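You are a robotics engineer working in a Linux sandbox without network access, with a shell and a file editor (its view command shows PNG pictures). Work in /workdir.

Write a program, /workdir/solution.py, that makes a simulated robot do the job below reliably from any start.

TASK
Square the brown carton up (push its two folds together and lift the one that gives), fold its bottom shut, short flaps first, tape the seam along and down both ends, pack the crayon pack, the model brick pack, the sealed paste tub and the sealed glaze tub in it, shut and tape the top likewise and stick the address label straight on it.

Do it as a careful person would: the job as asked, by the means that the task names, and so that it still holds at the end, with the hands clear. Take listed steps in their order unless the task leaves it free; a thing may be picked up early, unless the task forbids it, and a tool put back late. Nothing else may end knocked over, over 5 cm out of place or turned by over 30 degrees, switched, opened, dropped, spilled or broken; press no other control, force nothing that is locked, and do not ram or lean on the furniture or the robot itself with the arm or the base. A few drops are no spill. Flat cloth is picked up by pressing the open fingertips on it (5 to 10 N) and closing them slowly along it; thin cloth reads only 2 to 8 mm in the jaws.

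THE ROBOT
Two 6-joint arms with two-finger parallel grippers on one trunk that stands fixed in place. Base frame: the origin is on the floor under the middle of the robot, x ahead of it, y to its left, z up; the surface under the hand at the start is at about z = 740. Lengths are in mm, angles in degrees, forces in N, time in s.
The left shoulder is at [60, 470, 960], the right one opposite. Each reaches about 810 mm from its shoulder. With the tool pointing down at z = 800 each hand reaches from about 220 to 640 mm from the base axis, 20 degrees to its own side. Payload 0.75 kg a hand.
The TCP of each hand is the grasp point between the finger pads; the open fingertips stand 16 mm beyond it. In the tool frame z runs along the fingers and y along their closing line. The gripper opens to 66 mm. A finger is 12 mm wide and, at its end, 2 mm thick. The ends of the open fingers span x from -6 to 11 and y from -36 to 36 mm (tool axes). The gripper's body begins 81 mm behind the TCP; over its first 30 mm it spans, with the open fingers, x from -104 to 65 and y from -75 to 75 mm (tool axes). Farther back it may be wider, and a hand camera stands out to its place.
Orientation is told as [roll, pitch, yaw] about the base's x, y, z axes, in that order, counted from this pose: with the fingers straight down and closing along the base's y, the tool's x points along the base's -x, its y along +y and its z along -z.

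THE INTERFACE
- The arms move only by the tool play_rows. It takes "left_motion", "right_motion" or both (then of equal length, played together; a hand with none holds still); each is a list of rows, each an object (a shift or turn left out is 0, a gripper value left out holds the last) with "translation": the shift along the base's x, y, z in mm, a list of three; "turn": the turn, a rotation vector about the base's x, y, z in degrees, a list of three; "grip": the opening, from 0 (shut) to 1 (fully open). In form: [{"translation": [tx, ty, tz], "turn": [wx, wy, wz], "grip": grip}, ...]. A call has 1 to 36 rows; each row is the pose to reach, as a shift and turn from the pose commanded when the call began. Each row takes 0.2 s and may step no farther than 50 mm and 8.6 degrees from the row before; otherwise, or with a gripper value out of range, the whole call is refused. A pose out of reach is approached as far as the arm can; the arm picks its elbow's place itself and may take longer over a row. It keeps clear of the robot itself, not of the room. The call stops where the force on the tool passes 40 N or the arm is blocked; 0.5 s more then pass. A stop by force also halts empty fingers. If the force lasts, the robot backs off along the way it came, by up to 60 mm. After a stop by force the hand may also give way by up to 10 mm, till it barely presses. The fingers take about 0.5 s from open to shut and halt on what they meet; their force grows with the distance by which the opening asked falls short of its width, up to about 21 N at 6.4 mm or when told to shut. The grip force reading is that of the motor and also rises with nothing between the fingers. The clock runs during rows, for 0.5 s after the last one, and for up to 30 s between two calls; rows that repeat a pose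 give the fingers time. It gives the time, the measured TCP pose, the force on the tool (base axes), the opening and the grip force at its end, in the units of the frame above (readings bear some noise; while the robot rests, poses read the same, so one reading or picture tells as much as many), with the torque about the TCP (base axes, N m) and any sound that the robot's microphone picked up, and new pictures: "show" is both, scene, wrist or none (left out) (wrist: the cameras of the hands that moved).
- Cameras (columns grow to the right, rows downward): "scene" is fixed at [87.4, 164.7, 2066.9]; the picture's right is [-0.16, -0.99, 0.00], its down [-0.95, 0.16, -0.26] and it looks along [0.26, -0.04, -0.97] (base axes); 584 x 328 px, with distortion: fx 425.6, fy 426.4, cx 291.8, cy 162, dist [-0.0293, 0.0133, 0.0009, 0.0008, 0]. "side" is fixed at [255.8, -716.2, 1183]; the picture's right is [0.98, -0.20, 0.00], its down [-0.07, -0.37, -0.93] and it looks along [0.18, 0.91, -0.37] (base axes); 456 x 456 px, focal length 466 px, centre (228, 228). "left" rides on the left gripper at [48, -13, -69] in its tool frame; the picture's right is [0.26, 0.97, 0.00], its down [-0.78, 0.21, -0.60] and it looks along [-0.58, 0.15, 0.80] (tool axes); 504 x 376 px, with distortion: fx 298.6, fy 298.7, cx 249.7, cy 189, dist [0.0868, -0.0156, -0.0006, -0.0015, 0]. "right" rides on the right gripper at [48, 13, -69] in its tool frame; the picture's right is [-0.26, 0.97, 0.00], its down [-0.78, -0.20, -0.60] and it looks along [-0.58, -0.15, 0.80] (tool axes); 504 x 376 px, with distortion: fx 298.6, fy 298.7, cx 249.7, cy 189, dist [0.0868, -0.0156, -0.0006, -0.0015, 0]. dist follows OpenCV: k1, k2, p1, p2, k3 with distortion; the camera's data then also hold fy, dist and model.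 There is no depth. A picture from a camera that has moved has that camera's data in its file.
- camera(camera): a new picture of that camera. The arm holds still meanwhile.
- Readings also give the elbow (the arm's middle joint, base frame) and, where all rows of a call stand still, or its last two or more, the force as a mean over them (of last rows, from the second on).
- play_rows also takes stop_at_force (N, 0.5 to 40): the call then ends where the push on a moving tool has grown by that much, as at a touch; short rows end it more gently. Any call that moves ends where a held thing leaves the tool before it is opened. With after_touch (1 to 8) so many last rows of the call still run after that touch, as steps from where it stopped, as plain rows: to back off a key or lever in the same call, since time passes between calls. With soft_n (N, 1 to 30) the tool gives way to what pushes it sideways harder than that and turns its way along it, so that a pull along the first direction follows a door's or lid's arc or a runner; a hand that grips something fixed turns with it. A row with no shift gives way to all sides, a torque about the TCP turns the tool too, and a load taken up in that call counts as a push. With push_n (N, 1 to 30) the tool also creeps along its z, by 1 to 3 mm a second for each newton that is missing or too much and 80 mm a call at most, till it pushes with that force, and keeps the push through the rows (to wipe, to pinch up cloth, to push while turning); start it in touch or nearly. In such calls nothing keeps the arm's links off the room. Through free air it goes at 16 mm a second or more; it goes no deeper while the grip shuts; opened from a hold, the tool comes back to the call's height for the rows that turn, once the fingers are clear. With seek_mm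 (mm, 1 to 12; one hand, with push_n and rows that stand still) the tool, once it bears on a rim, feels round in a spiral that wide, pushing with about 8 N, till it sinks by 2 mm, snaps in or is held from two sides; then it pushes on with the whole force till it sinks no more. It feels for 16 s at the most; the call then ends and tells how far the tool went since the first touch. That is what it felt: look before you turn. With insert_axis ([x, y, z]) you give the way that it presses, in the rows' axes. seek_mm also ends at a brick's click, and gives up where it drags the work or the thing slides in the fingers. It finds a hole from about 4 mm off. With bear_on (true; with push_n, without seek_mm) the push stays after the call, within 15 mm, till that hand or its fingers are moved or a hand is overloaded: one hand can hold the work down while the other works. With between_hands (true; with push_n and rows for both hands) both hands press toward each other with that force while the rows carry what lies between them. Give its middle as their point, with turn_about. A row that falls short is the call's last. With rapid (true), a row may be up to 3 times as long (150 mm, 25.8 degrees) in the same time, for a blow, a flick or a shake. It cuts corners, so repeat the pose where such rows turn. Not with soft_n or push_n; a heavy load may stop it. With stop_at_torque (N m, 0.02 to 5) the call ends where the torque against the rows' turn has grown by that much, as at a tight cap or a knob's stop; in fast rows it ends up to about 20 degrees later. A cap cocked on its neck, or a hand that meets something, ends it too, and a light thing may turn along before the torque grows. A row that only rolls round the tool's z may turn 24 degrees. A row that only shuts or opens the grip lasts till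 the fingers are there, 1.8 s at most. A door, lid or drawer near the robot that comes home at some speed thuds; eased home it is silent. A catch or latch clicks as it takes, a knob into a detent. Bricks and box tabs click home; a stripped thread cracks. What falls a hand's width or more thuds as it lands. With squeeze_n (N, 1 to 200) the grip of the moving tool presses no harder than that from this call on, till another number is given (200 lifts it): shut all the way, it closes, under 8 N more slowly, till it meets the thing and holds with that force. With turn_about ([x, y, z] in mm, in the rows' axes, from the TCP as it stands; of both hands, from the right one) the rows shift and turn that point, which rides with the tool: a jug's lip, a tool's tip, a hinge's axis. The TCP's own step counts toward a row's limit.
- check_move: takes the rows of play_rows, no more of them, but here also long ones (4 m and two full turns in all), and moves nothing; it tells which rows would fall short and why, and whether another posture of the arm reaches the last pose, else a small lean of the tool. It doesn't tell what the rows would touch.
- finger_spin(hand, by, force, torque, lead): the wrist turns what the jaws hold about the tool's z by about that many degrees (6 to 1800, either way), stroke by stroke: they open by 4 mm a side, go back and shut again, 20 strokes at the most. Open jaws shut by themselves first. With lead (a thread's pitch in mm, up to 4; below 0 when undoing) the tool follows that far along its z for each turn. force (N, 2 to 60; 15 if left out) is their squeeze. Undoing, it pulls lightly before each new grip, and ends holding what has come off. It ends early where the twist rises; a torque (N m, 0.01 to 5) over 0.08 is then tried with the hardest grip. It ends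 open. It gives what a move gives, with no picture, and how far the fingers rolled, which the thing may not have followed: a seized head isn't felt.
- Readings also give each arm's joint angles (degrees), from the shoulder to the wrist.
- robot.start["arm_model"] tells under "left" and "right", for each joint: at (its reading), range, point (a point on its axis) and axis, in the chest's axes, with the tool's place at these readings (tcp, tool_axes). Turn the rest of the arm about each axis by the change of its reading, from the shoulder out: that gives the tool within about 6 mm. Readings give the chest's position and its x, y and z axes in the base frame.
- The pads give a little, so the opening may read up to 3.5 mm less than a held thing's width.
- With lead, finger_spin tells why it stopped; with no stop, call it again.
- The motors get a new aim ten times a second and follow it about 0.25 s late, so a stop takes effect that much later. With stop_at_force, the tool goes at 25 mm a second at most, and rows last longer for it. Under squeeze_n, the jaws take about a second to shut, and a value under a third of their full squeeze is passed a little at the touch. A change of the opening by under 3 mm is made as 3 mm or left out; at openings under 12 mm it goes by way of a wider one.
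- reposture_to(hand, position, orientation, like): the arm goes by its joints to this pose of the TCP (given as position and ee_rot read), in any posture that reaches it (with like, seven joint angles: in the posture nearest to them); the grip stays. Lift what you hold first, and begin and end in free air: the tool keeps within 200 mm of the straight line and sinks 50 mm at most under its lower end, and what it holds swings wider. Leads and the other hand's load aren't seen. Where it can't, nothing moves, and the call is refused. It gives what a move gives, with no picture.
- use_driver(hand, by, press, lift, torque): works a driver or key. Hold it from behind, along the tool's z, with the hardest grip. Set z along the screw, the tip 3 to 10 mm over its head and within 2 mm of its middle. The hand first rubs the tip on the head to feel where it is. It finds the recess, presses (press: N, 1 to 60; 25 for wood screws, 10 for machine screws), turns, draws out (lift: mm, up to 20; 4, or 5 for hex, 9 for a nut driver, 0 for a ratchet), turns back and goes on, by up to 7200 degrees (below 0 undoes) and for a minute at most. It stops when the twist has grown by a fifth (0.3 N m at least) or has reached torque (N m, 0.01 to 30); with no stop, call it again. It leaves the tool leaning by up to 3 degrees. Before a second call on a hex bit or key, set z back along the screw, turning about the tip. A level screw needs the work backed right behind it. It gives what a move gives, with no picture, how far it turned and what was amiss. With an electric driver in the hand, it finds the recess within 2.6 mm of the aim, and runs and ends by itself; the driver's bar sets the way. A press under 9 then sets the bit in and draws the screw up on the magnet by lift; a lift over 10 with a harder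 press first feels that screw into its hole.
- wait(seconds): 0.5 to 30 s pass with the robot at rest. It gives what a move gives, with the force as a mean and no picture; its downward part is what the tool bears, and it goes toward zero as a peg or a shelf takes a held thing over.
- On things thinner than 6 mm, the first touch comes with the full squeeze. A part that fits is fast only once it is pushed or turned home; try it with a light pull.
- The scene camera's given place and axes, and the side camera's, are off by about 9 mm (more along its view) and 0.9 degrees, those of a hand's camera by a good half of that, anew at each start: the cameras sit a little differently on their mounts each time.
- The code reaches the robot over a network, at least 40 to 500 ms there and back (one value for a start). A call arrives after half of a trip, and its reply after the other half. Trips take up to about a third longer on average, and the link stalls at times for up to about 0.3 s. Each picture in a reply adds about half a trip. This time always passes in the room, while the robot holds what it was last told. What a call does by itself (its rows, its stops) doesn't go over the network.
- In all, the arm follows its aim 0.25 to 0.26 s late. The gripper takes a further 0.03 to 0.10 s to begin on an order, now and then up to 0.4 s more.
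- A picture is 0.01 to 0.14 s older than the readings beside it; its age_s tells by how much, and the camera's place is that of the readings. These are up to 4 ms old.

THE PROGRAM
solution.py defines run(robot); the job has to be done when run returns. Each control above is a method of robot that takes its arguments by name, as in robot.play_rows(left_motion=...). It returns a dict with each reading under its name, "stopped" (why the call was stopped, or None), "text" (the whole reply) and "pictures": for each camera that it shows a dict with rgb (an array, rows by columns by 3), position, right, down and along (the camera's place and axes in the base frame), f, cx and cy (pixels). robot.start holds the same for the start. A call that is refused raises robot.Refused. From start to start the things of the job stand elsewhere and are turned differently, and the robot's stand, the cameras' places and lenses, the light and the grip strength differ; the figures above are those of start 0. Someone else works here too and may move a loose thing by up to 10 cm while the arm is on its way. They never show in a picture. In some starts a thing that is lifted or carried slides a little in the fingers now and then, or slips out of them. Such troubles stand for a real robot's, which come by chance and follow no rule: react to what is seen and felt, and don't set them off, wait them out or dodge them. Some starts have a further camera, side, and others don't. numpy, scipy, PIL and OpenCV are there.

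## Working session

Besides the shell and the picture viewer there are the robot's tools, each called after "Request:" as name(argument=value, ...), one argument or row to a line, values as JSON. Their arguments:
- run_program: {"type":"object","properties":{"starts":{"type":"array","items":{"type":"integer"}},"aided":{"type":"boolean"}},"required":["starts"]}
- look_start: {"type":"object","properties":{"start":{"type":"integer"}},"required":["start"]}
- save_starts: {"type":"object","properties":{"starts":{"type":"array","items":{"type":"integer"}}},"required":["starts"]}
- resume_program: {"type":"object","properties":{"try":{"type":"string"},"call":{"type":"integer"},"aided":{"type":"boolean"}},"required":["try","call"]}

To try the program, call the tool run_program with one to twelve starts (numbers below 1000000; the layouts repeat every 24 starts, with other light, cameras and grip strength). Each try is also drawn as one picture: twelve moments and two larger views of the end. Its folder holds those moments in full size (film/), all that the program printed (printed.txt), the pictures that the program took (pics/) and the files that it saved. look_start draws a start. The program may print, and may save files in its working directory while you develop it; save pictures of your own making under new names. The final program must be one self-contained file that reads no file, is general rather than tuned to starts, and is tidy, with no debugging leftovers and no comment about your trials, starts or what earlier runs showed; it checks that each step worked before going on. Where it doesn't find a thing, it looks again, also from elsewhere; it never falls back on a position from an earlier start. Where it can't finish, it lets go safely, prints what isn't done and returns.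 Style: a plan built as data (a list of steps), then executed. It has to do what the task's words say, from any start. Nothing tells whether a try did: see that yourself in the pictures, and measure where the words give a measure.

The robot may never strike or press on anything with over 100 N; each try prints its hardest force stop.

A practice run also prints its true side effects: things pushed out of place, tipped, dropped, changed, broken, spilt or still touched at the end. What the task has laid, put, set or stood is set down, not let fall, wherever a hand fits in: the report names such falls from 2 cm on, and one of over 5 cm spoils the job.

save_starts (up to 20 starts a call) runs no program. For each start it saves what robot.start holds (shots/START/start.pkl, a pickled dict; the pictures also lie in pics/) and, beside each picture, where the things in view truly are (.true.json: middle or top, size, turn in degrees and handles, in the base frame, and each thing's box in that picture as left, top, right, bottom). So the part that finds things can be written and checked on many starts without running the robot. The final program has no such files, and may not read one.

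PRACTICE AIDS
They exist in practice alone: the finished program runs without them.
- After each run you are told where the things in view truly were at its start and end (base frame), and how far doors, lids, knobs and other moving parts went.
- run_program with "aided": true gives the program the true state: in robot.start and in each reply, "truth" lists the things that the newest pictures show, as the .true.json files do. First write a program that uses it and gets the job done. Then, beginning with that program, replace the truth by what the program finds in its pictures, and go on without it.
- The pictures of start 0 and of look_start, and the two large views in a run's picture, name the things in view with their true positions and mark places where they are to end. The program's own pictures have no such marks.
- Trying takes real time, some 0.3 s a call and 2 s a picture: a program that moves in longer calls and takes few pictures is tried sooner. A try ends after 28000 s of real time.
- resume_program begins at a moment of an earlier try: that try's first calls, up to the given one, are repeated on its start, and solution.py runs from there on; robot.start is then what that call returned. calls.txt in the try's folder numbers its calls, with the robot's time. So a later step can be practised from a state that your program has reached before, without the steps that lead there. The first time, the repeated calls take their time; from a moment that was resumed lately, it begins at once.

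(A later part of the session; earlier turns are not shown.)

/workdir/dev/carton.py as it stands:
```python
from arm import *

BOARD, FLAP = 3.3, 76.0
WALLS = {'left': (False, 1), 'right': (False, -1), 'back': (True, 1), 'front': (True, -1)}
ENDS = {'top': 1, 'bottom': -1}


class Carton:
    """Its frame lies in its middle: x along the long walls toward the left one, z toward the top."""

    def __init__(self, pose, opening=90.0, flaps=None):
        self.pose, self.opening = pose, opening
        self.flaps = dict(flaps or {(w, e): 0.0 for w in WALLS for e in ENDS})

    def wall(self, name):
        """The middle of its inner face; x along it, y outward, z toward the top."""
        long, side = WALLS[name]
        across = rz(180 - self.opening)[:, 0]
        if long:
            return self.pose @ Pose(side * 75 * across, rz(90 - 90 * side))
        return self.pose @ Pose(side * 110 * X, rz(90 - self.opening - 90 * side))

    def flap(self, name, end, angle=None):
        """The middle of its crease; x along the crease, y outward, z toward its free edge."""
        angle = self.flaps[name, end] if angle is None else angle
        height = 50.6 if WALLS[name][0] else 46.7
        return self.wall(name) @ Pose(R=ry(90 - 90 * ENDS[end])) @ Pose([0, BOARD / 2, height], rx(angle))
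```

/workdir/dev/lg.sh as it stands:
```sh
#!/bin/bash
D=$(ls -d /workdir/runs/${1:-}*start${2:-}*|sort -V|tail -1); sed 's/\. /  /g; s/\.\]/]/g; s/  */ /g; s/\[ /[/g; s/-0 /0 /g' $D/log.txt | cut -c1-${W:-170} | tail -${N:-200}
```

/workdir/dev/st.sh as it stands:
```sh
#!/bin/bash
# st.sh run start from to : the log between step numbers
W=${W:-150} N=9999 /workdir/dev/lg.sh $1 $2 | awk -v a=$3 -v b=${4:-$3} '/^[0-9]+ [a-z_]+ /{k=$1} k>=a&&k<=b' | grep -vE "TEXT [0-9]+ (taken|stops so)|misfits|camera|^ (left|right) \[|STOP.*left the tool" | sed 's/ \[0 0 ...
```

Request:
run_program(
  starts=[253,256,257,258],
  aided=true,
)

```text
start 253: the program ran to its end; ended at 1350 s after 609 calls; force stops 1, the hardest at 40 N; side effects: none; picture: runs/112_start253/film.png
truly, at the start (base frame, mm): crayon pack middle [298.0, 271.0, 758.0], turned -89.0 degrees; brown carton inside top [304.0, -44.0, 818.0], turned -65.0 degrees; model brick pack middle [389.0, 183.0, 765.0], turned -89.0 degrees; sealed paste tub middle [388.0, 293.0, 768.0], turned -89.0 degrees; sealed glaze tub middle [300.0, 163.0, 767.0], turned -89.0 degrees; address label middle [494.0, 231.0, 815.0], turned -96.0 degrees; brown carton left bottom flap middle [253.0, -29.0, 748.0], turned to 0.0 degrees (shut 90.0, open 0.0); brown carton front bottom flap middle [264.0, -62.0, 742.0], turned to 0.0 degrees (shut 90.0, open 0.0); brown carton left wall middle [330.0, 7.0, 748.0], turned to 2.0 degrees (shut 90.0, open 0.0); brown carton back bottom flap middle [327.0, -198.0, 751.0], turned to 0.0 degrees (shut 90.0, open 0.0); order parts board middle [344.0, 232.0, 744.0], turned -89.0 degrees; label feeder middle [520.0, 228.0, 777.0], turned -96.0 degrees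; brown carton back wall middle [407.0, -161.0, 751.0], turned to 178.0 degrees (shut 90.0, open 0.0); brown carton left top flap middle [407.0, 42.0, 748.0], turned to 0.0 degrees (shut 90.0, open 0.0); brown carton right bottom flap middle [345.0, -229.0, 744.0], turned to -0.0 degrees (shut 90.0, open 0.0); brown carton front top flap middle [426.0, 12.0, 742.0], turned to 0.0 degrees (shut 90.0, open 0.0)
truly, at the end (base frame, mm): brown carton middle [553.0, -110.0, 895.0], turned -68.0 degrees; crayon pack middle [298.0, 271.0, 758.0], turned -89.0 degrees; brown carton inside top [594.0, -93.0, 819.0], turned -68.0 degrees; model brick pack middle [389.0, 183.0, 765.0], turned -89.0 degrees; sealed paste tub middle [388.0, 293.0, 768.0], turned -89.0 degrees; sealed glaze tub middle [300.0, 163.0, 767.0], turned -89.0 degrees; address label middle [494.0, 231.0, 815.0], turned -96.0 degrees; brown carton front top flap middle [470.0, -143.0, 896.0], turned to -0.5 degrees (shut 90.0, open 0.0); brown carton left top flap middle [433.0, -41.0, 818.0], turned to 0.7 degrees (shut 90.0, open 0.0); order parts board middle [344.0, 232.0, 744.0], turned -89.0 degrees; brown carton left wall middle [512.0, -9.0, 818.0], turned to 87.7 degrees (shut 90.0, open 0.0); brown carton right top flap middle [517.0, -249.0, 819.0], turned to -1.2 degrees (shut 90.0, open 0.0)
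truly, parts that move: brown carton left bottom flap turns from 90 (shut) to 0 (open) degrees: 0 at the start, 0 to 153.7 on the way, 90.1 at the end; brown carton front bottom flap turns from 90 (shut) to 0 (open) degrees: 0 at the start, -7.8 to 90.4 on the way, 90.2 at the end; brown carton left wall turns from 90 (shut) to 0 (open) degrees: 2 at the start, 2 to 135 on the way, 87.7 at the end; brown carton back bottom flap turns from 90 (shut) to 0 (open) degrees: 0 at the start, -4.3 to 90.4 on the way, 90.2 at the end; brown carton back wall turns from 90 (shut) to 0 (open) degrees: 178 at the start, 45 to 178 on the way, 92.3 at the end; brown carton left top flap turns from 90 (shut) to 0 (open) degrees: 0 at the start, -0.2 to 1.8 on the way, 0.7 at the end; brown carton right bottom flap turns from 90 (shut) to 0 (open) degrees: -0 at the start, -0 to 156.2 on the way, 90 at the end; brown carton front top flap turns from 90 (shut) to 0 (open) degrees: 0 at the start, -0.5 to 5.2 on the way, -0.5 at the end
turn_over: stopped in row 3 (left hand): the force on the tool passed its limit at 40 N (the readings are from after the stop); the commanded pose is now the measured one
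turn_over: the carton does not show as expected

start 256: the program ran to its end; ended at 1140 s after 571 calls; force stops 3, the hardest at 42 N; side effects: carton back bottom is still touched; picture: runs/112_start256/film.png
truly, at the start (base frame, mm): crayon pack middle [297.0, 344.0, 758.0], turned -87.0 degrees; brown carton inside top [347.0, 23.0, 818.0], turned -68.0 degrees; model brick pack middle [391.0, 258.0, 765.0], turned -87.0 degrees; sealed paste tub middle [386.0, 368.0, 768.0], turned -87.0 degrees; sealed glaze tub middle [302.0, 236.0, 767.0], turned -87.0 degrees; address label middle [517.0, 331.0, 815.0], turned -108.0 degrees; brown carton left bottom flap middle [297.0, 41.0, 748.0], turned to 0.0 degrees (shut 90.0, open 0.0); brown carton front bottom flap middle [306.0, 7.0, 742.0], turned to 0.0 degrees (shut 90.0, open 0.0); brown carton left wall middle [376.0, 72.0, 748.0], turned to 2.0 degrees (shut 90.0, open 0.0); brown carton back bottom flap middle [361.0, -133.0, 751.0], turned to 0.0 degrees (shut 90.0, open 0.0); order parts board middle [344.0, 306.0, 744.0], turned -87.0 degrees; brown carton left top flap middle [455.0, 103.0, 748.0], turned to 0.0 degrees (shut 90.0, open 0.0); label feeder middle [542.0, 323.0, 777.0], turned -108.0 degrees; brown carton front top flap middle [471.0, 72.0, 742.0], turned to 0.0 degrees (shut 90.0, open 0.0); brown carton back wall middle [444.0, -100.0, 751.0], turned to 178.0 degrees (shut 90.0, open 0.0); brown carton right bottom flap middle [378.0, -164.0, 744.0], turned to -0.0 degrees (shut 90.0, open 0.0)
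truly, at the end (base frame, mm): brown carton middle [293.0, -107.0, 868.0], turned -67.0 degrees; crayon pack middle [297.0, 344.0, 758.0], turned -87.0 degrees; brown carton inside top [365.0, -77.0, 910.0], turned -67.0 degrees; model brick pack middle [391.0, 258.0, 765.0], turned -87.0 degrees; sealed paste tub middle [386.0, 368.0, 768.0], turned -87.0 degrees; sealed glaze tub middle [302.0, 236.0, 767.0], turned -87.0 degrees; address label middle [517.0, 331.0, 815.0], turned -108.0 degrees; brown carton right bottom flap middle [396.0, -147.0, 909.0], turned to 94.7 degrees (shut 90.0, open 0.0); brown carton left wall middle [321.0, 23.0, 866.0], turned to 87.6 degrees (shut 90.0, open 0.0); brown carton right wall middle [409.0, -183.0, 866.0], turned to 87.6 degrees (shut 90.0, open 0.0); brown carton left bottom flap middle [336.0, -12.0, 911.0], turned to 92.2 degrees (shut 90.0, open 0.0); brown carton left top flap middle [319.0, 23.0, 781.0], turned to -1.2 degrees (shut 90.0, open 0.0); brown carton front bottom flap middle [330.0, -92.0, 917.0], turned to 90.2 degrees (shut 90.0, open 0.0); brown carton back bottom flap middle [403.0, -67.0, 915.0], turned to 90.4 degrees (shut 90.0, open 0.0); brown carton right top flap middle [406.0, -183.0, 781.0], turned to 1.2 degrees (shut 90.0, open 0.0); brown carton back wall middle [437.0, -53.0, 863.0], turned to 92.4 degrees (shut 90.0, open 0.0)
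truly, parts that move: brown carton left bottom flap turns from 90 (shut) to 0 (open) degrees: 0 at the start, 0 to 154.3 on the way, 92.2 at the end; brown carton front bottom flap turns from 90 (shut) to 0 (open) degrees: 0 at the start, -8 to 90.5 on the way, 90.2 at the end; brown carton left wall turns from 90 (shut) to 0 (open) degrees: 2 at the start, 2 to 135 on the way, 87.6 at the end; brown carton back bottom flap turns from 90 (shut) to 0 (open) degrees: 0 at the start, -4.3 to 90.5 on the way, 90.4 at the end; brown carton left top flap turns from 90 (shut) to 0 (open) degrees: 0 at the start, -2 to 0 on the way, -1.2 at the end; brown carton front top flap turns from 90 (shut) to 0 (open) degrees: 0 at the start, -1.1 to 3.4 on the way, -1.1 at the end; brown carton back wall turns from 90 (shut) to 0 (open) degrees: 178 at the start, 45 to 178 on the way, 92.4 at the end; brown carton right bottom flap turns from 90 (shut) to 0 (open) degrees: -0 at the start, -0 to 159 on the way, 94.7 at the end
turn_over: stopped in row 4 (left hand): the force on the tool passed its limit at 40 N (the readings are from after the stop); the commanded pose is now the measured one
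turn_over: stopped in row 4 (left hand): the force on the tool passed its limit at 42 N (the readings are from after the stop); the commanded pose is now the measured one

start 257: the program ran to its end; ended at 1283 s after 573 calls; force stops 2, the hardest at 40 N; side effects: carton front top is still touched; picture: runs/112_start257/film.png
truly, at the start (base frame, mm): brown carton middle [395.0, -10.0, 742.0], turned -90.0 degrees; crayon pack middle [441.0, 266.0, 758.0], turned 89.0 degrees; brown carton inside top [350.0, -10.0, 818.0], turned -90.0 degrees; model brick pack middle [353.0, 358.0, 765.0], turned 89.0 degrees; sealed paste tub middle [351.0, 248.0, 768.0], turned 89.0 degrees; sealed glaze tub middle [443.0, 374.0, 767.0], turned 89.0 degrees; address label middle [529.0, 245.0, 815.0], turned -90.0 degrees; brown carton left bottom flap middle [310.0, 25.0, 748.0], turned to 0.0 degrees (shut 90.0, open 0.0); brown carton front bottom flap middle [306.0, -10.0, 742.0], turned to 0.0 degrees (shut 90.0, open 0.0); brown carton left wall middle [395.0, 25.0, 748.0], turned to 2.0 degrees (shut 90.0, open 0.0); order parts board middle [397.0, 307.0, 744.0], turned 89.0 degrees; brown carton back bottom flap middle [306.0, -160.0, 751.0], turned to 0.0 degrees (shut 90.0, open 0.0); label feeder middle [555.0, 245.0, 777.0], turned -90.0 degrees; brown carton back wall middle [395.0, -160.0, 751.0], turned to 178.0 degrees (shut 90.0, open 0.0); brown carton right bottom flap middle [310.0, -195.0, 744.0], turned to -0.0 degrees (shut 90.0, open 0.0); brown carton left top flap middle [480.0, 25.0, 748.0], turned to 0.0 degrees (shut 90.0, open 0.0)
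truly, at the end (base frame, mm): brown carton middle [576.0, -64.0, 899.0], turned -104.0 degrees; crayon pack middle [441.0, 266.0, 758.0], turned 89.0 degrees; brown carton inside top [626.0, -77.0, 827.0], turned -104.0 degrees; model brick pack middle [353.0, 358.0, 765.0], turned 89.0 degrees; sealed paste tub middle [351.0, 248.0, 768.0], turned 89.0 degrees; sealed glaze tub middle [443.0, 374.0, 767.0], turned 89.0 degrees; address label middle [529.0, 245.0, 815.0], turned -90.0 degrees; brown carton right top flap middle [473.0, -157.0, 815.0], turned to 1.3 degrees (shut 90.0, open 0.0); brown carton front top flap middle [491.0, -43.0, 888.0], turned to 5.5 degrees (shut 90.0, open 0.0); brown carton left top flap middle [527.0, 59.0, 815.0], turned to 1.5 degrees (shut 90.0, open 0.0); brown carton right wall middle [555.0, -178.0, 823.0], turned to 87.4 degrees (shut 90.0, open 0.0); brown carton back top flap middle [502.0, -53.0, 742.0], turned to 5.2 degrees (shut 90.0, open 0.0); brown carton right bottom flap middle [606.0, -151.0, 825.0], turned to 95.5 degrees (shut 90.0, open 0.0); brown carton front bottom flap middle [628.0, -77.0, 866.0], turned to 90.2 degrees (shut 90.0, open 0.0); order parts board middle [397.0, 307.0, 744.0], turned 89.0 degrees; brown carton back wall middle [588.0, -74.0, 746.0], turned to 92.6 degrees (shut 90.0, open 0.0)
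truly, parts that move: brown carton left bottom flap turns from 90 (shut) to 0 (open) degrees: 0 at the start, 0 to 155.6 on the way, 91.9 at the end; brown carton front bottom flap turns from 90 (shut) to 0 (open) degrees: 0 at the start, -8.2 to 90.4 on the way, 90.2 at the end; brown carton left wall turns from 90 (shut) to 0 (open) degrees: 2 at the start, 2 to 135 on the way, 87.7 at the end; brown carton back bottom flap turns from 90 (shut) to 0 (open) degrees: 0 at the start, -3.9 to 90.5 on the way, 90.3 at the end; brown carton back wall turns from 90 (shut) to 0 (open) degrees: 178 at the start, 45 to 178 on the way, 92.6 at the end; brown carton right bottom flap turns from 90 (shut) to 0 (open) degrees: -0 at the start, -0 to 161.6 on the way, 95.5 at the end; brown carton left top flap turns from 90 (shut) to 0 (open) degrees: 0 at the start, -0.2 to 2.1 on the way, 1.5 at the end; brown carton front top flap turns from 90 (shut) to 0 (open) degrees: 0 at the start, 0 to 6.9 on the way, 5.5 at the end
put_back: right [   6.    5.  119. -175.  -56.   -0.]
turn_over: stopped in row 3 (left hand): the force on the tool passed its limit at 40 N (the readings are from after the stop); the commanded pose is now the measured one

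start 258: the program ran to its end; ended at 364 s after 195 calls; force stops 3, the hardest at 44 N; side effects: tape gun is still touched; picture: runs/112_start258/film.png
truly, at the start (base frame, mm): brown carton middle [444.0, -24.0, 742.0], turned -100.0 degrees; crayon pack middle [382.0, 264.0, 758.0], turned 67.0 degrees; brown carton inside top [400.0, -16.0, 818.0], turned -100.0 degrees; model brick pack middle [334.0, 382.0, 765.0], turned 67.0 degrees; sealed paste tub middle [291.0, 281.0, 768.0], turned 67.0 degrees; sealed glaze tub middle [424.0, 363.0, 767.0], turned 67.0 degrees; address label middle [529.0, 230.0, 815.0], turned -94.0 degrees; brown carton left bottom flap middle [367.0, 26.0, 748.0], turned to 0.0 degrees (shut 90.0, open 0.0); brown carton front bottom flap middle [357.0, -8.0, 742.0], turned to 0.0 degrees (shut 90.0, open 0.0); brown carton back bottom flap middle [330.0, -156.0, 751.0], turned to 0.0 degrees (shut 90.0, open 0.0); brown carton left wall middle [450.0, 11.0, 748.0], turned to 2.0 degrees (shut 90.0, open 0.0); brown carton right bottom flap middle [327.0, -191.0, 744.0], turned to -0.0 degrees (shut 90.0, open 0.0); order parts board middle [356.0, 318.0, 744.0], turned 67.0 degrees; brown carton back wall middle [417.0, -171.0, 751.0], turned to 178.0 degrees (shut 90.0, open 0.0); brown carton right wall middle [411.0, -206.0, 744.0], turned to 2.0 degrees (shut 90.0, open 0.0); brown carton left top flap middle [534.0, -4.0, 748.0], turned to 0.0 degrees (shut 90.0, open 0.0)
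truly, at the end (base frame, mm): brown carton middle [479.0, -49.0, 742.0], turned -92.0 degrees; crayon pack middle [382.0, 264.0, 758.0], turned 67.0 degrees; brown carton inside top [434.0, -48.0, 818.0], turned -92.0 degrees; model brick pack middle [334.0, 382.0, 765.0], turned 67.0 degrees; sealed paste tub middle [291.0, 281.0, 768.0], turned 67.0 degrees; sealed glaze tub middle [424.0, 363.0, 767.0], turned 67.0 degrees; address label middle [529.0, 230.0, 815.0], turned -94.0 degrees; brown carton front bottom flap middle [390.0, -47.0, 742.0], turned to 0.1 degrees (shut 90.0, open 0.0); brown carton right bottom flap middle [388.0, -232.0, 744.0], turned to 0.0 degrees (shut 90.0, open 0.0); brown carton left bottom flap middle [395.0, -12.0, 748.0], turned to 0.3 degrees (shut 90.0, open 0.0); brown carton back bottom flap middle [386.0, -197.0, 751.0], turned to 0.0 degrees (shut 90.0, open 0.0); brown carton right wall middle [473.0, -235.0, 744.0], turned to 2.0 degrees (shut 90.0, open 0.0); red tape gun middle [456.0, -374.0, 770.0], turned -23.0 degrees; brown carton back wall middle [474.0, -199.0, 751.0], turned to 178.0 degrees (shut 90.0, open 0.0); brown carton left wall middle [480.0, -14.0, 748.0], turned to 2.0 degrees (shut 90.0, open 0.0); brown carton right top flap middle [558.0, -237.0, 744.0], turned to -0.0 degrees (shut 90.0, open 0.0)
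truly, parts that move: brown carton left bottom flap turns from 90 (shut) to 0 (open) degrees: 0 at the start, 0 to 0.3 on the way, 0.3 at the end; brown carton front bottom flap turns from 90 (shut) to 0 (open) degrees: 0 at the start, 0 to 0.1 on the way, 0.1 at the end; brown carton back bottom flap turns from 90 (shut) to 0 (open) degrees: 0 at the start, 0 to 0 on the way, 0 at the end; brown carton left wall turns from 90 (shut) to 0 (open) degrees: 2 at the start, 2 to 2 on the way, 2 at the end; brown carton right bottom flap turns from 90 (shut) to 0 (open) degrees: -0 at the start, -0 to -0 on the way, 0 at the end; brown carton back wall turns from 90 (shut) to 0 (open) degrees: 178 at the start, 178 to 178 on the way, 178 at the end; brown carton right wall turns from 90 (shut) to 0 (open) degrees: 2 at the start, 2 to 2 on the way, 2 at the end; brown carton left top flap turns from 90 (shut) to 0 (open) degrees: 0 at the start, 0 to 0 on the way, 0 at the end
open_up: stopped in row 5 (right hand): the force on the tool passed its limit at 44 N (the readings are from after the stop); the commanded pose is now the measured one
open_up: stopped in row 3 (right hand): the force on the tool passed its limit at 40 N (the readings are from after the stop); the commanded pose is now the measured one
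```

```bash
cd /workdir; for s in 253 256 257; do echo == $s; W=170 dev/st.sh 112 $s 16 | head -32 | cut -c1-150; done; W=170 dev/st.sh 112 258 2 3 | head -12
```

```text
== 253
16 turn_over @466 214MB 84s
 479 l[118 39 4][0 1 -1] g50 r[-118 39 4]g50 c [-1 0 -0] [0 0 -0] 92 [92 92 90 90]
 481 l[114 39 4][1 2 -0] g50 r[-114 39 4][-2 -1 0] g50 c [-2 0 -0] [0 0 1] 92 [92 92 90 90]
 483 l[114 39 15][0 3 -2] g50 r[-114 39 15][-2 0 0] g50 c [-3 1 10] 92 [92 92 90 90]
 485 l[117 28 45][1 0 -1] g50 r[-111 34 41][-2 0 -1] g50 c [0 -4 19] [20 0 -1] 92 [92 92 90 90]
 487 l[119 17 63][1 2 -2] g50 r[-107 28 57][-2 0 0] g50 c [1 -100 -46] [88 1 1] 92 [91 92 90 90]
 489 l[122 5 67][-3 8 1] g50 r[-104 23 60][14 4 1] g50 c [12 -134 -48] [89 -12 -12] 92 [91 90 90 90]
 OFF 490 right [-8 12 1] [8 31 100 -113 -88 65]
 491 l[125 -6 58][-2 9 0] g50 r[-101 18 52][14 4 1] g50 c [12 -134 -48] [89 -12 -12] 92 [90 90 90 90]
 OFF 492 right [-8 12 2] [9 37 96 -114 -91 79]
 493 l[128 -18 36][-5 12 5] g50 r[-98 12 32][14 4 2] g50 c [10 -134 -47] [88 -12 -12] 92 [90 90 90 90]
 OFF 494 left [-9 -18 42] [36 39 102 -72 -58 88]
 OFF 494 right [-8 12 2] [10 44 90 -113 -93 92]
 495 l[130 -29 2][-14 15 43] g46 r[-94 6 2][14 4 2] g50 c [1 -139 -44] [84 -12 -13] 92 [90 90 90 90]
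 STOP 496 stopped in row 3 (left hand): the force on the tool passed its limit at 40 N (the readings are from after the stop); the commanded pose is n
FAILED @498 Stopped('stopped in row 3 (left hand): the force on the tool passed its limit at 40 N (the readings are from after the stop); the commande
None recover @499 214MB 86s
 carton 0520l [545 -71 818] 94 open 92 [90 90 90 90] share 0.83/531 e 0 [90 90 90 90]
16 turn_over @524 214MB 96s
 535 l[118 39 -43][0 0 2] g50 r[-118 39 -43][1 1 0] g50 c [-2 0 -0] [0 0 -0] 92 [90 90 90 90]
 537 l[114 39 -43][1 2 3] g50 r[-114 39 -43][-2 1 0] g50 c [-3 1 1] [0 -1 0] 92 [90 90 90 90]
 539 l[114 50 -43][0 3 4] g50 r[-114 50 -43][-2 -1 1] g50 c [-3 12 2] [0 0 1] 92 [90 90 90 90]
 OFF 540 left [-12 -16 7] [37 31 109 -41 -37 -24]
 OFF 540 right [-12 16 1] [17 27 116 -75 -55 -15]
 541 l[127 70 -62][-15 7 -13] g50 r[-101 71 -61][17 1 -12] g50 c [9 0 57] [0 -11 -0] 92 [90 90 90 90]
 OFF 542 left [-11 -14 5] [35 25 111 -59 -34 5]
 OFF 542 right [-11 14 3] [19 23 114 -87 -52 11]
 543 l[141 81 -82][-14 5 -12] g50 r[-88 82 -79][15 3 -10] g50 c [9 0 57] [0 -11 -0] 92 [90 90 90 90]
 OFF 544 left [-11 -13 6] [33 23 112 -76 -36 32]
 OFF 544 right [-11 13 4] [20 23 111 -98 -54 34]
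 545 l[154 82 -102][-12 6 -12] g50 r[-74 83 -97][14 4 -10] g50 c [9 0 57] [0 -11 -0] 92 [90 90 90 90]
 OFF 546 left [-10 -12 4] [31 23 112 -86 -42 51]
== 256
16 turn_over @434 217MB 69s
 445 l[118 39 4]g50 r[-118 39 4][0 1 1] g50 c [0 1 -0] [0 0 -1] 92 [92 95 90 90]
 447 l[114 39 4][1 2 0] g49 r[-114 39 4][-1 -1 1] g50 c [-1 0 -0] 92 [92 95 90 90]
 449 l[114 39 15][1 2 -4] g50 r[-114 39 15][0 1 1] g50 c [-1 2 8] [0 1 -0] 92 [92 95 90 90]
 451 l[116 28 45][0 -3 0] g50 r[-111 33 41][-1 0 1] g50 c [0 -4 23] [15 1 -1] 92 [92 95 90 90]
 OFF 452 right [-10 14 0] [6 28 106 -106 -83 30]
 453 l[119 17 63][-3 5 6] g50 r[-108 28 57][17 5 0] g50 c [21 34 -0] [0 0 -1] 92 [92 95 90 90]
 OFF 454 right [-9 13 2] [7 29 101 -109 -86 48]
 455 l[122 5 67][-3 7 3] g50 r[-104 23 60][15 4 2] g50 c [21 34 -0] [0 0 -1] 92 [92 95 90 90]
 OFF 456 right [-5 13 7] [8 33 96 -110 -89 64]
 457 l[125 -7 58][-4 8 5] g50 r[-101 17 52][14 1 7] g49 c [21 34 -0] [0 0 -1] 92 [92 95 90 90]
 OFF 458 left [0 -8 30] [41 28 111 -68 -46 73]
 OFF 458 right [4 12 29] [9 39 91 -111 -91 78]
 459 l[127 -19 36][-8 3 31] g48 r[-98 12 32][10 -9 29] g49 c [20 22 -1] [0 0 -1] 92 [92 104 90 90]
 STOP 460 stopped in row 4 (left hand): the force on the tool passed its limit at 40 N (the readings are from after the stop); the commanded pose is n
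FAILED @462 Stopped('stopped in row 4 (left hand): the force on the tool passed its limit at 40 N (the readings are from after the stop); the commande
None recover @463 217MB 70s
 carton 0484l [376 -106 867] 112 open 92 [90 90 90 90] share 0.45/464 e 0 [92 95 90 90]
16 turn_over @488 217MB 81s
 TEXT 494 left hand out of reach, approached as far as the arm can: row 9 (row 9: the arm would meet the robot's body; short by 3.0 mm and 1.0 degrees
 499 l[118 39 4][-1 1 0] g50 r[-118 39 4]g50 c [-1 1 -0] [0 0 -0] 92 [92 95 90 90]
 501 l[114 39 4][0 3 1] g50 r[-114 39 4][-2 -2 3] g50 c [-1 1 1] [0 1 1] 92 [92 95 90 90]
 503 l[114 39 15][-1 3 -1] g50 r[-114 39 15][-2 -1 2] g50 c [-2 1 11] [0 1 1] 92 [92 95 90 90]
 505 l[116 28 45][-2 0 1] g50 r[-111 33 41][-3 -1 0] g50 c [-1 -4 26] [15 1 -1] 92 [92 95 90 90]
 OFF 506 right [-8 12 3] [8 24 112 -105 -81 27]
 507 l[119 17 63][-3 6 4] g50 r[-108 28 57][14 4 3] g50 c [16 39 -0] [0 0 1] 92 [92 95 90 90]
 OFF 508 right [-8 12 1] [9 26 108 -107 -83 45]
 509 l[122 5 67][-3 6 5] g50 r[-104 23 60][14 4 1] g50 c [16 39 -0] [0 0 1] 92 [92 95 90 90]
 511 l[125 -7 58][-2 9 3] g50 r[-101 17 52][11 1 7] g50 c [17 38 -0] [0 0 1] 92 [92 95 90 90]
 OFF 512 left [6 -2 25] [43 25 117 -64 -47 69]
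 OFF 512 right [5 10 28] [11 35 99 -110 -88 75]
 513 l[127 -18 36][-4 -5 25] g48 r[-98 12 32][7 -9 28] g49 c [16 26 -2] [1 0 1] 92 [97 102 90 90]
== 257
16 turn_over @486 214MB 56s
 499 l[118 39 4][-1 0 1] g50 r[-118 39 4]g50 c [-1 0 -0] [0 0 0] 92 [94 98 90 90]
 501 l[114 39 4][0 2 1] g50 r[-114 39 4][-4 -1 1] g50 c [-3 0 0] [0 0 1] 92 [94 98 90 90]
 503 l[114 39 15][-1 2 -1] g50 r[-114 39 15][-3 0 -1] g50 c [-3 1 9] [0 1 1] 92 [94 98 90 90]
 505 l[116 28 45][-1 -3 2] g50 r[-111 33 41][-4 2 -1] g50 c [-2 -4 22] [16 1 -1] 92 [94 98 90 90]
 507 l[119 17 63][-1 0 -0] g50 r[-108 28 57][-4 1 0] g50 c [0 -5 23] [37 0 -2] 92 [94 98 90 90]
 OFF 508 right [-9 12 -1] [7 29 103 -117 -85 47]
 509 l[122 5 67][-4 5 4] g50 r[-104 23 60][15 4 -1] g50 c [16 -117 -48] [-89 19 -19] 88 [0 0 1 1]
 OFF 510 right [-9 11 -1] [8 32 98 -119 -88 63]
 511 l[125 -7 58][-2 6 3] g50 r[-101 17 52][14 5 -1] g50 c [16 -117 -48] [-89 19 -19] 88 [0 0 1 1]
 OFF 512 right [-9 11 0] [8 38 94 -119 -90 77]
 513 l[127 -18 36][-5 8 7] g50 r[-98 12 32][14 4 0] g50 c [15 -118 -48] [88 -19 -20] 92 [92 96 90 90]
 OFF 514 left [-6 -17 47] [39 39 103 -67 -56 80]
 OFF 514 right [-9 12 -0] [9 45 88 -119 -92 90]
 515 l[130 -30 2][-14 13 48] g46 r[-94 6 2][14 4 -0] g50 c [3 -121 -44] [83 -19 -21] 92 [92 96 90 90]
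 STOP 516 stopped in row 3 (left hand): the force on the tool passed its limit at 40 N (the readings are from after the stop); the commanded pose is n
FAILED @518 Stopped('stopped in row 3 (left hand): the force on the tool passed its limit at 40 N (the readings are from after the stop); the commande
None recover @519 214MB 57s
 carton 0532l [520 -84 822] 86 open 94 [90 90 90 90] share 0.70/410 e 1 [92 96 90 90]
 carton 0540l [522 -84 822] 86 open 93 [90 90 90 90] share 0.60/342 e 1 [92 96 90 90]
16 turn_over @544 216MB 60s
 555 l[118 39 -43][0 0 1] g50 r[-118 39 -43][1 0 -0] g50 c [-1 -4 -0] [0 0 -1] 92 [92 96 90 90]
 557 l[114 39 -43][2 2 4] g50 r[-114 39 -43][-2 0 -1] g50 c [-3 -3 2] [0 -1 -0] 92 [92 96 90 90]
 559 l[114 47 -43][1 4 5] g50 r[-114 47 -43][-1 -1 -1] g50 c [-2 7 1] [1 -1 1] 92 [92 96 90 90]
 OFF 560 left [-17 -19 2] [35 32 106 -53 -40 -23]
 OFF 560 right [-11 13 2] [21 21 128 -63 -48 -27]
 561 l[126 64 -62][-20 2 -17] g50 r[-102 69 -57][12 2 -12] g50 c [12 -4 63] [0 -9 -1] 92 [92 96 90 90]
 OFF 562 left [-15 -17 4] [34 27 108 -66 -38 2]
 OFF 562 right [-10 13 3] [22 17 123 -82 -43 4]
 563 l[138 75 -82][-18 4 -15] g50 r[-90 84 -70][13 3 -11] g50 c [12 -4 63] [0 -9 -1] 92 [92 96 90 90]
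 OFF 564 left [-11 -15 6] [33 25 109 -78 -40 25]
 OFF 564 right [-11 11 2] [23 18 117 -98 -45 32]
2 line_up @80 213MB 15s
 carton 0083l [432 -96 746] 80 open 2 [0 0 0 0] share 0.96/570 e 0
 carton 0109l [478 -123 746] 89 open 2 [0 0 0 0] share 0.96/565 e 0
3 open_up @114 213MB 24s
 OFF 121 right [5 8 14] [13 21 138 101 31 -60]
 STOP 122 stopped in row 5 (right hand): the force on the tool passed its limit at 44 N (the readings are from after the stop); the commanded pose is now the me
FAILED @124 Stopped('stopped in row 5 (right hand): the force on the tool passed its limit at 44 N (the readings are from after the stop); the commanded pose is now the m
None recover @125 213MB 24s
 carton 0137l [477 -123 746] 89 open 2 [0 0 0 0] share 0.96/569 e 0
2 line_up @142 213MB 24s
 carton 0145l [477 -123 746] 89 open 2 [0 0 0 0] share 0.97/570 e 0
3 open_up @149 213MB 28s
```

```bash
cd /workdir; grep -n "def finger_corners" -A14 src/sight.py; W=170 dev/st.sh 112 257 13 15 | cut -c1-200
```

```text
229:def finger_corners(gap, side, cuts=FINGER_CUTS):
230-    return A([(x, side * (gap / 2 + y), z) for z, *ends in cuts for x in ends[:2] for y in ends[2:]])
231-
232-
233-def find_mount(picture, mount, gap):
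234-    """Where the camera sits on its hand, from the outlines of the open fingers."""
235-    view = View(picture, mount)
236-    for spread in (5, 1.5):
237-        lines = np.vstack([outline(view, finger_corners(gap, side, FINGER_CUTS[:2])) for side in (-1, 1)])
238-        lines = lines[lines[:, :2, 2].max(1) > 0]
239-        fit = Fit([(view.edges('black'), True)], lambda x: (lines - x, []), [spread] * 3)
240-        view.pose = view.pose + fit.x
241-    return view.pose, fit.share
13 put_back tape gun @456 214MB 53s
FAILED @461 Unreachable('right [6 5 119 -175 -56 -0]') put_back:400 move:339 tracks:334
None recover @462 214MB 53s
 find tape gun 472 [580 -451 769] e
 carton 0476l [402 -130 867] 112 open 92 [90 90 71 88] share 0.53/399 e -1 [94 98 90 90]
 tape [0.78, 0.62, 0.63, 0.62, 0.62, 0.74, 0.85, 0.84, 0.7, 0.67, 0.68, 0.69, 0.7, 0.74, 1.17, 1.18, 1.09, 1.06, 1.06, 1.1]
15 tidy_gun @486 214MB 56s
```

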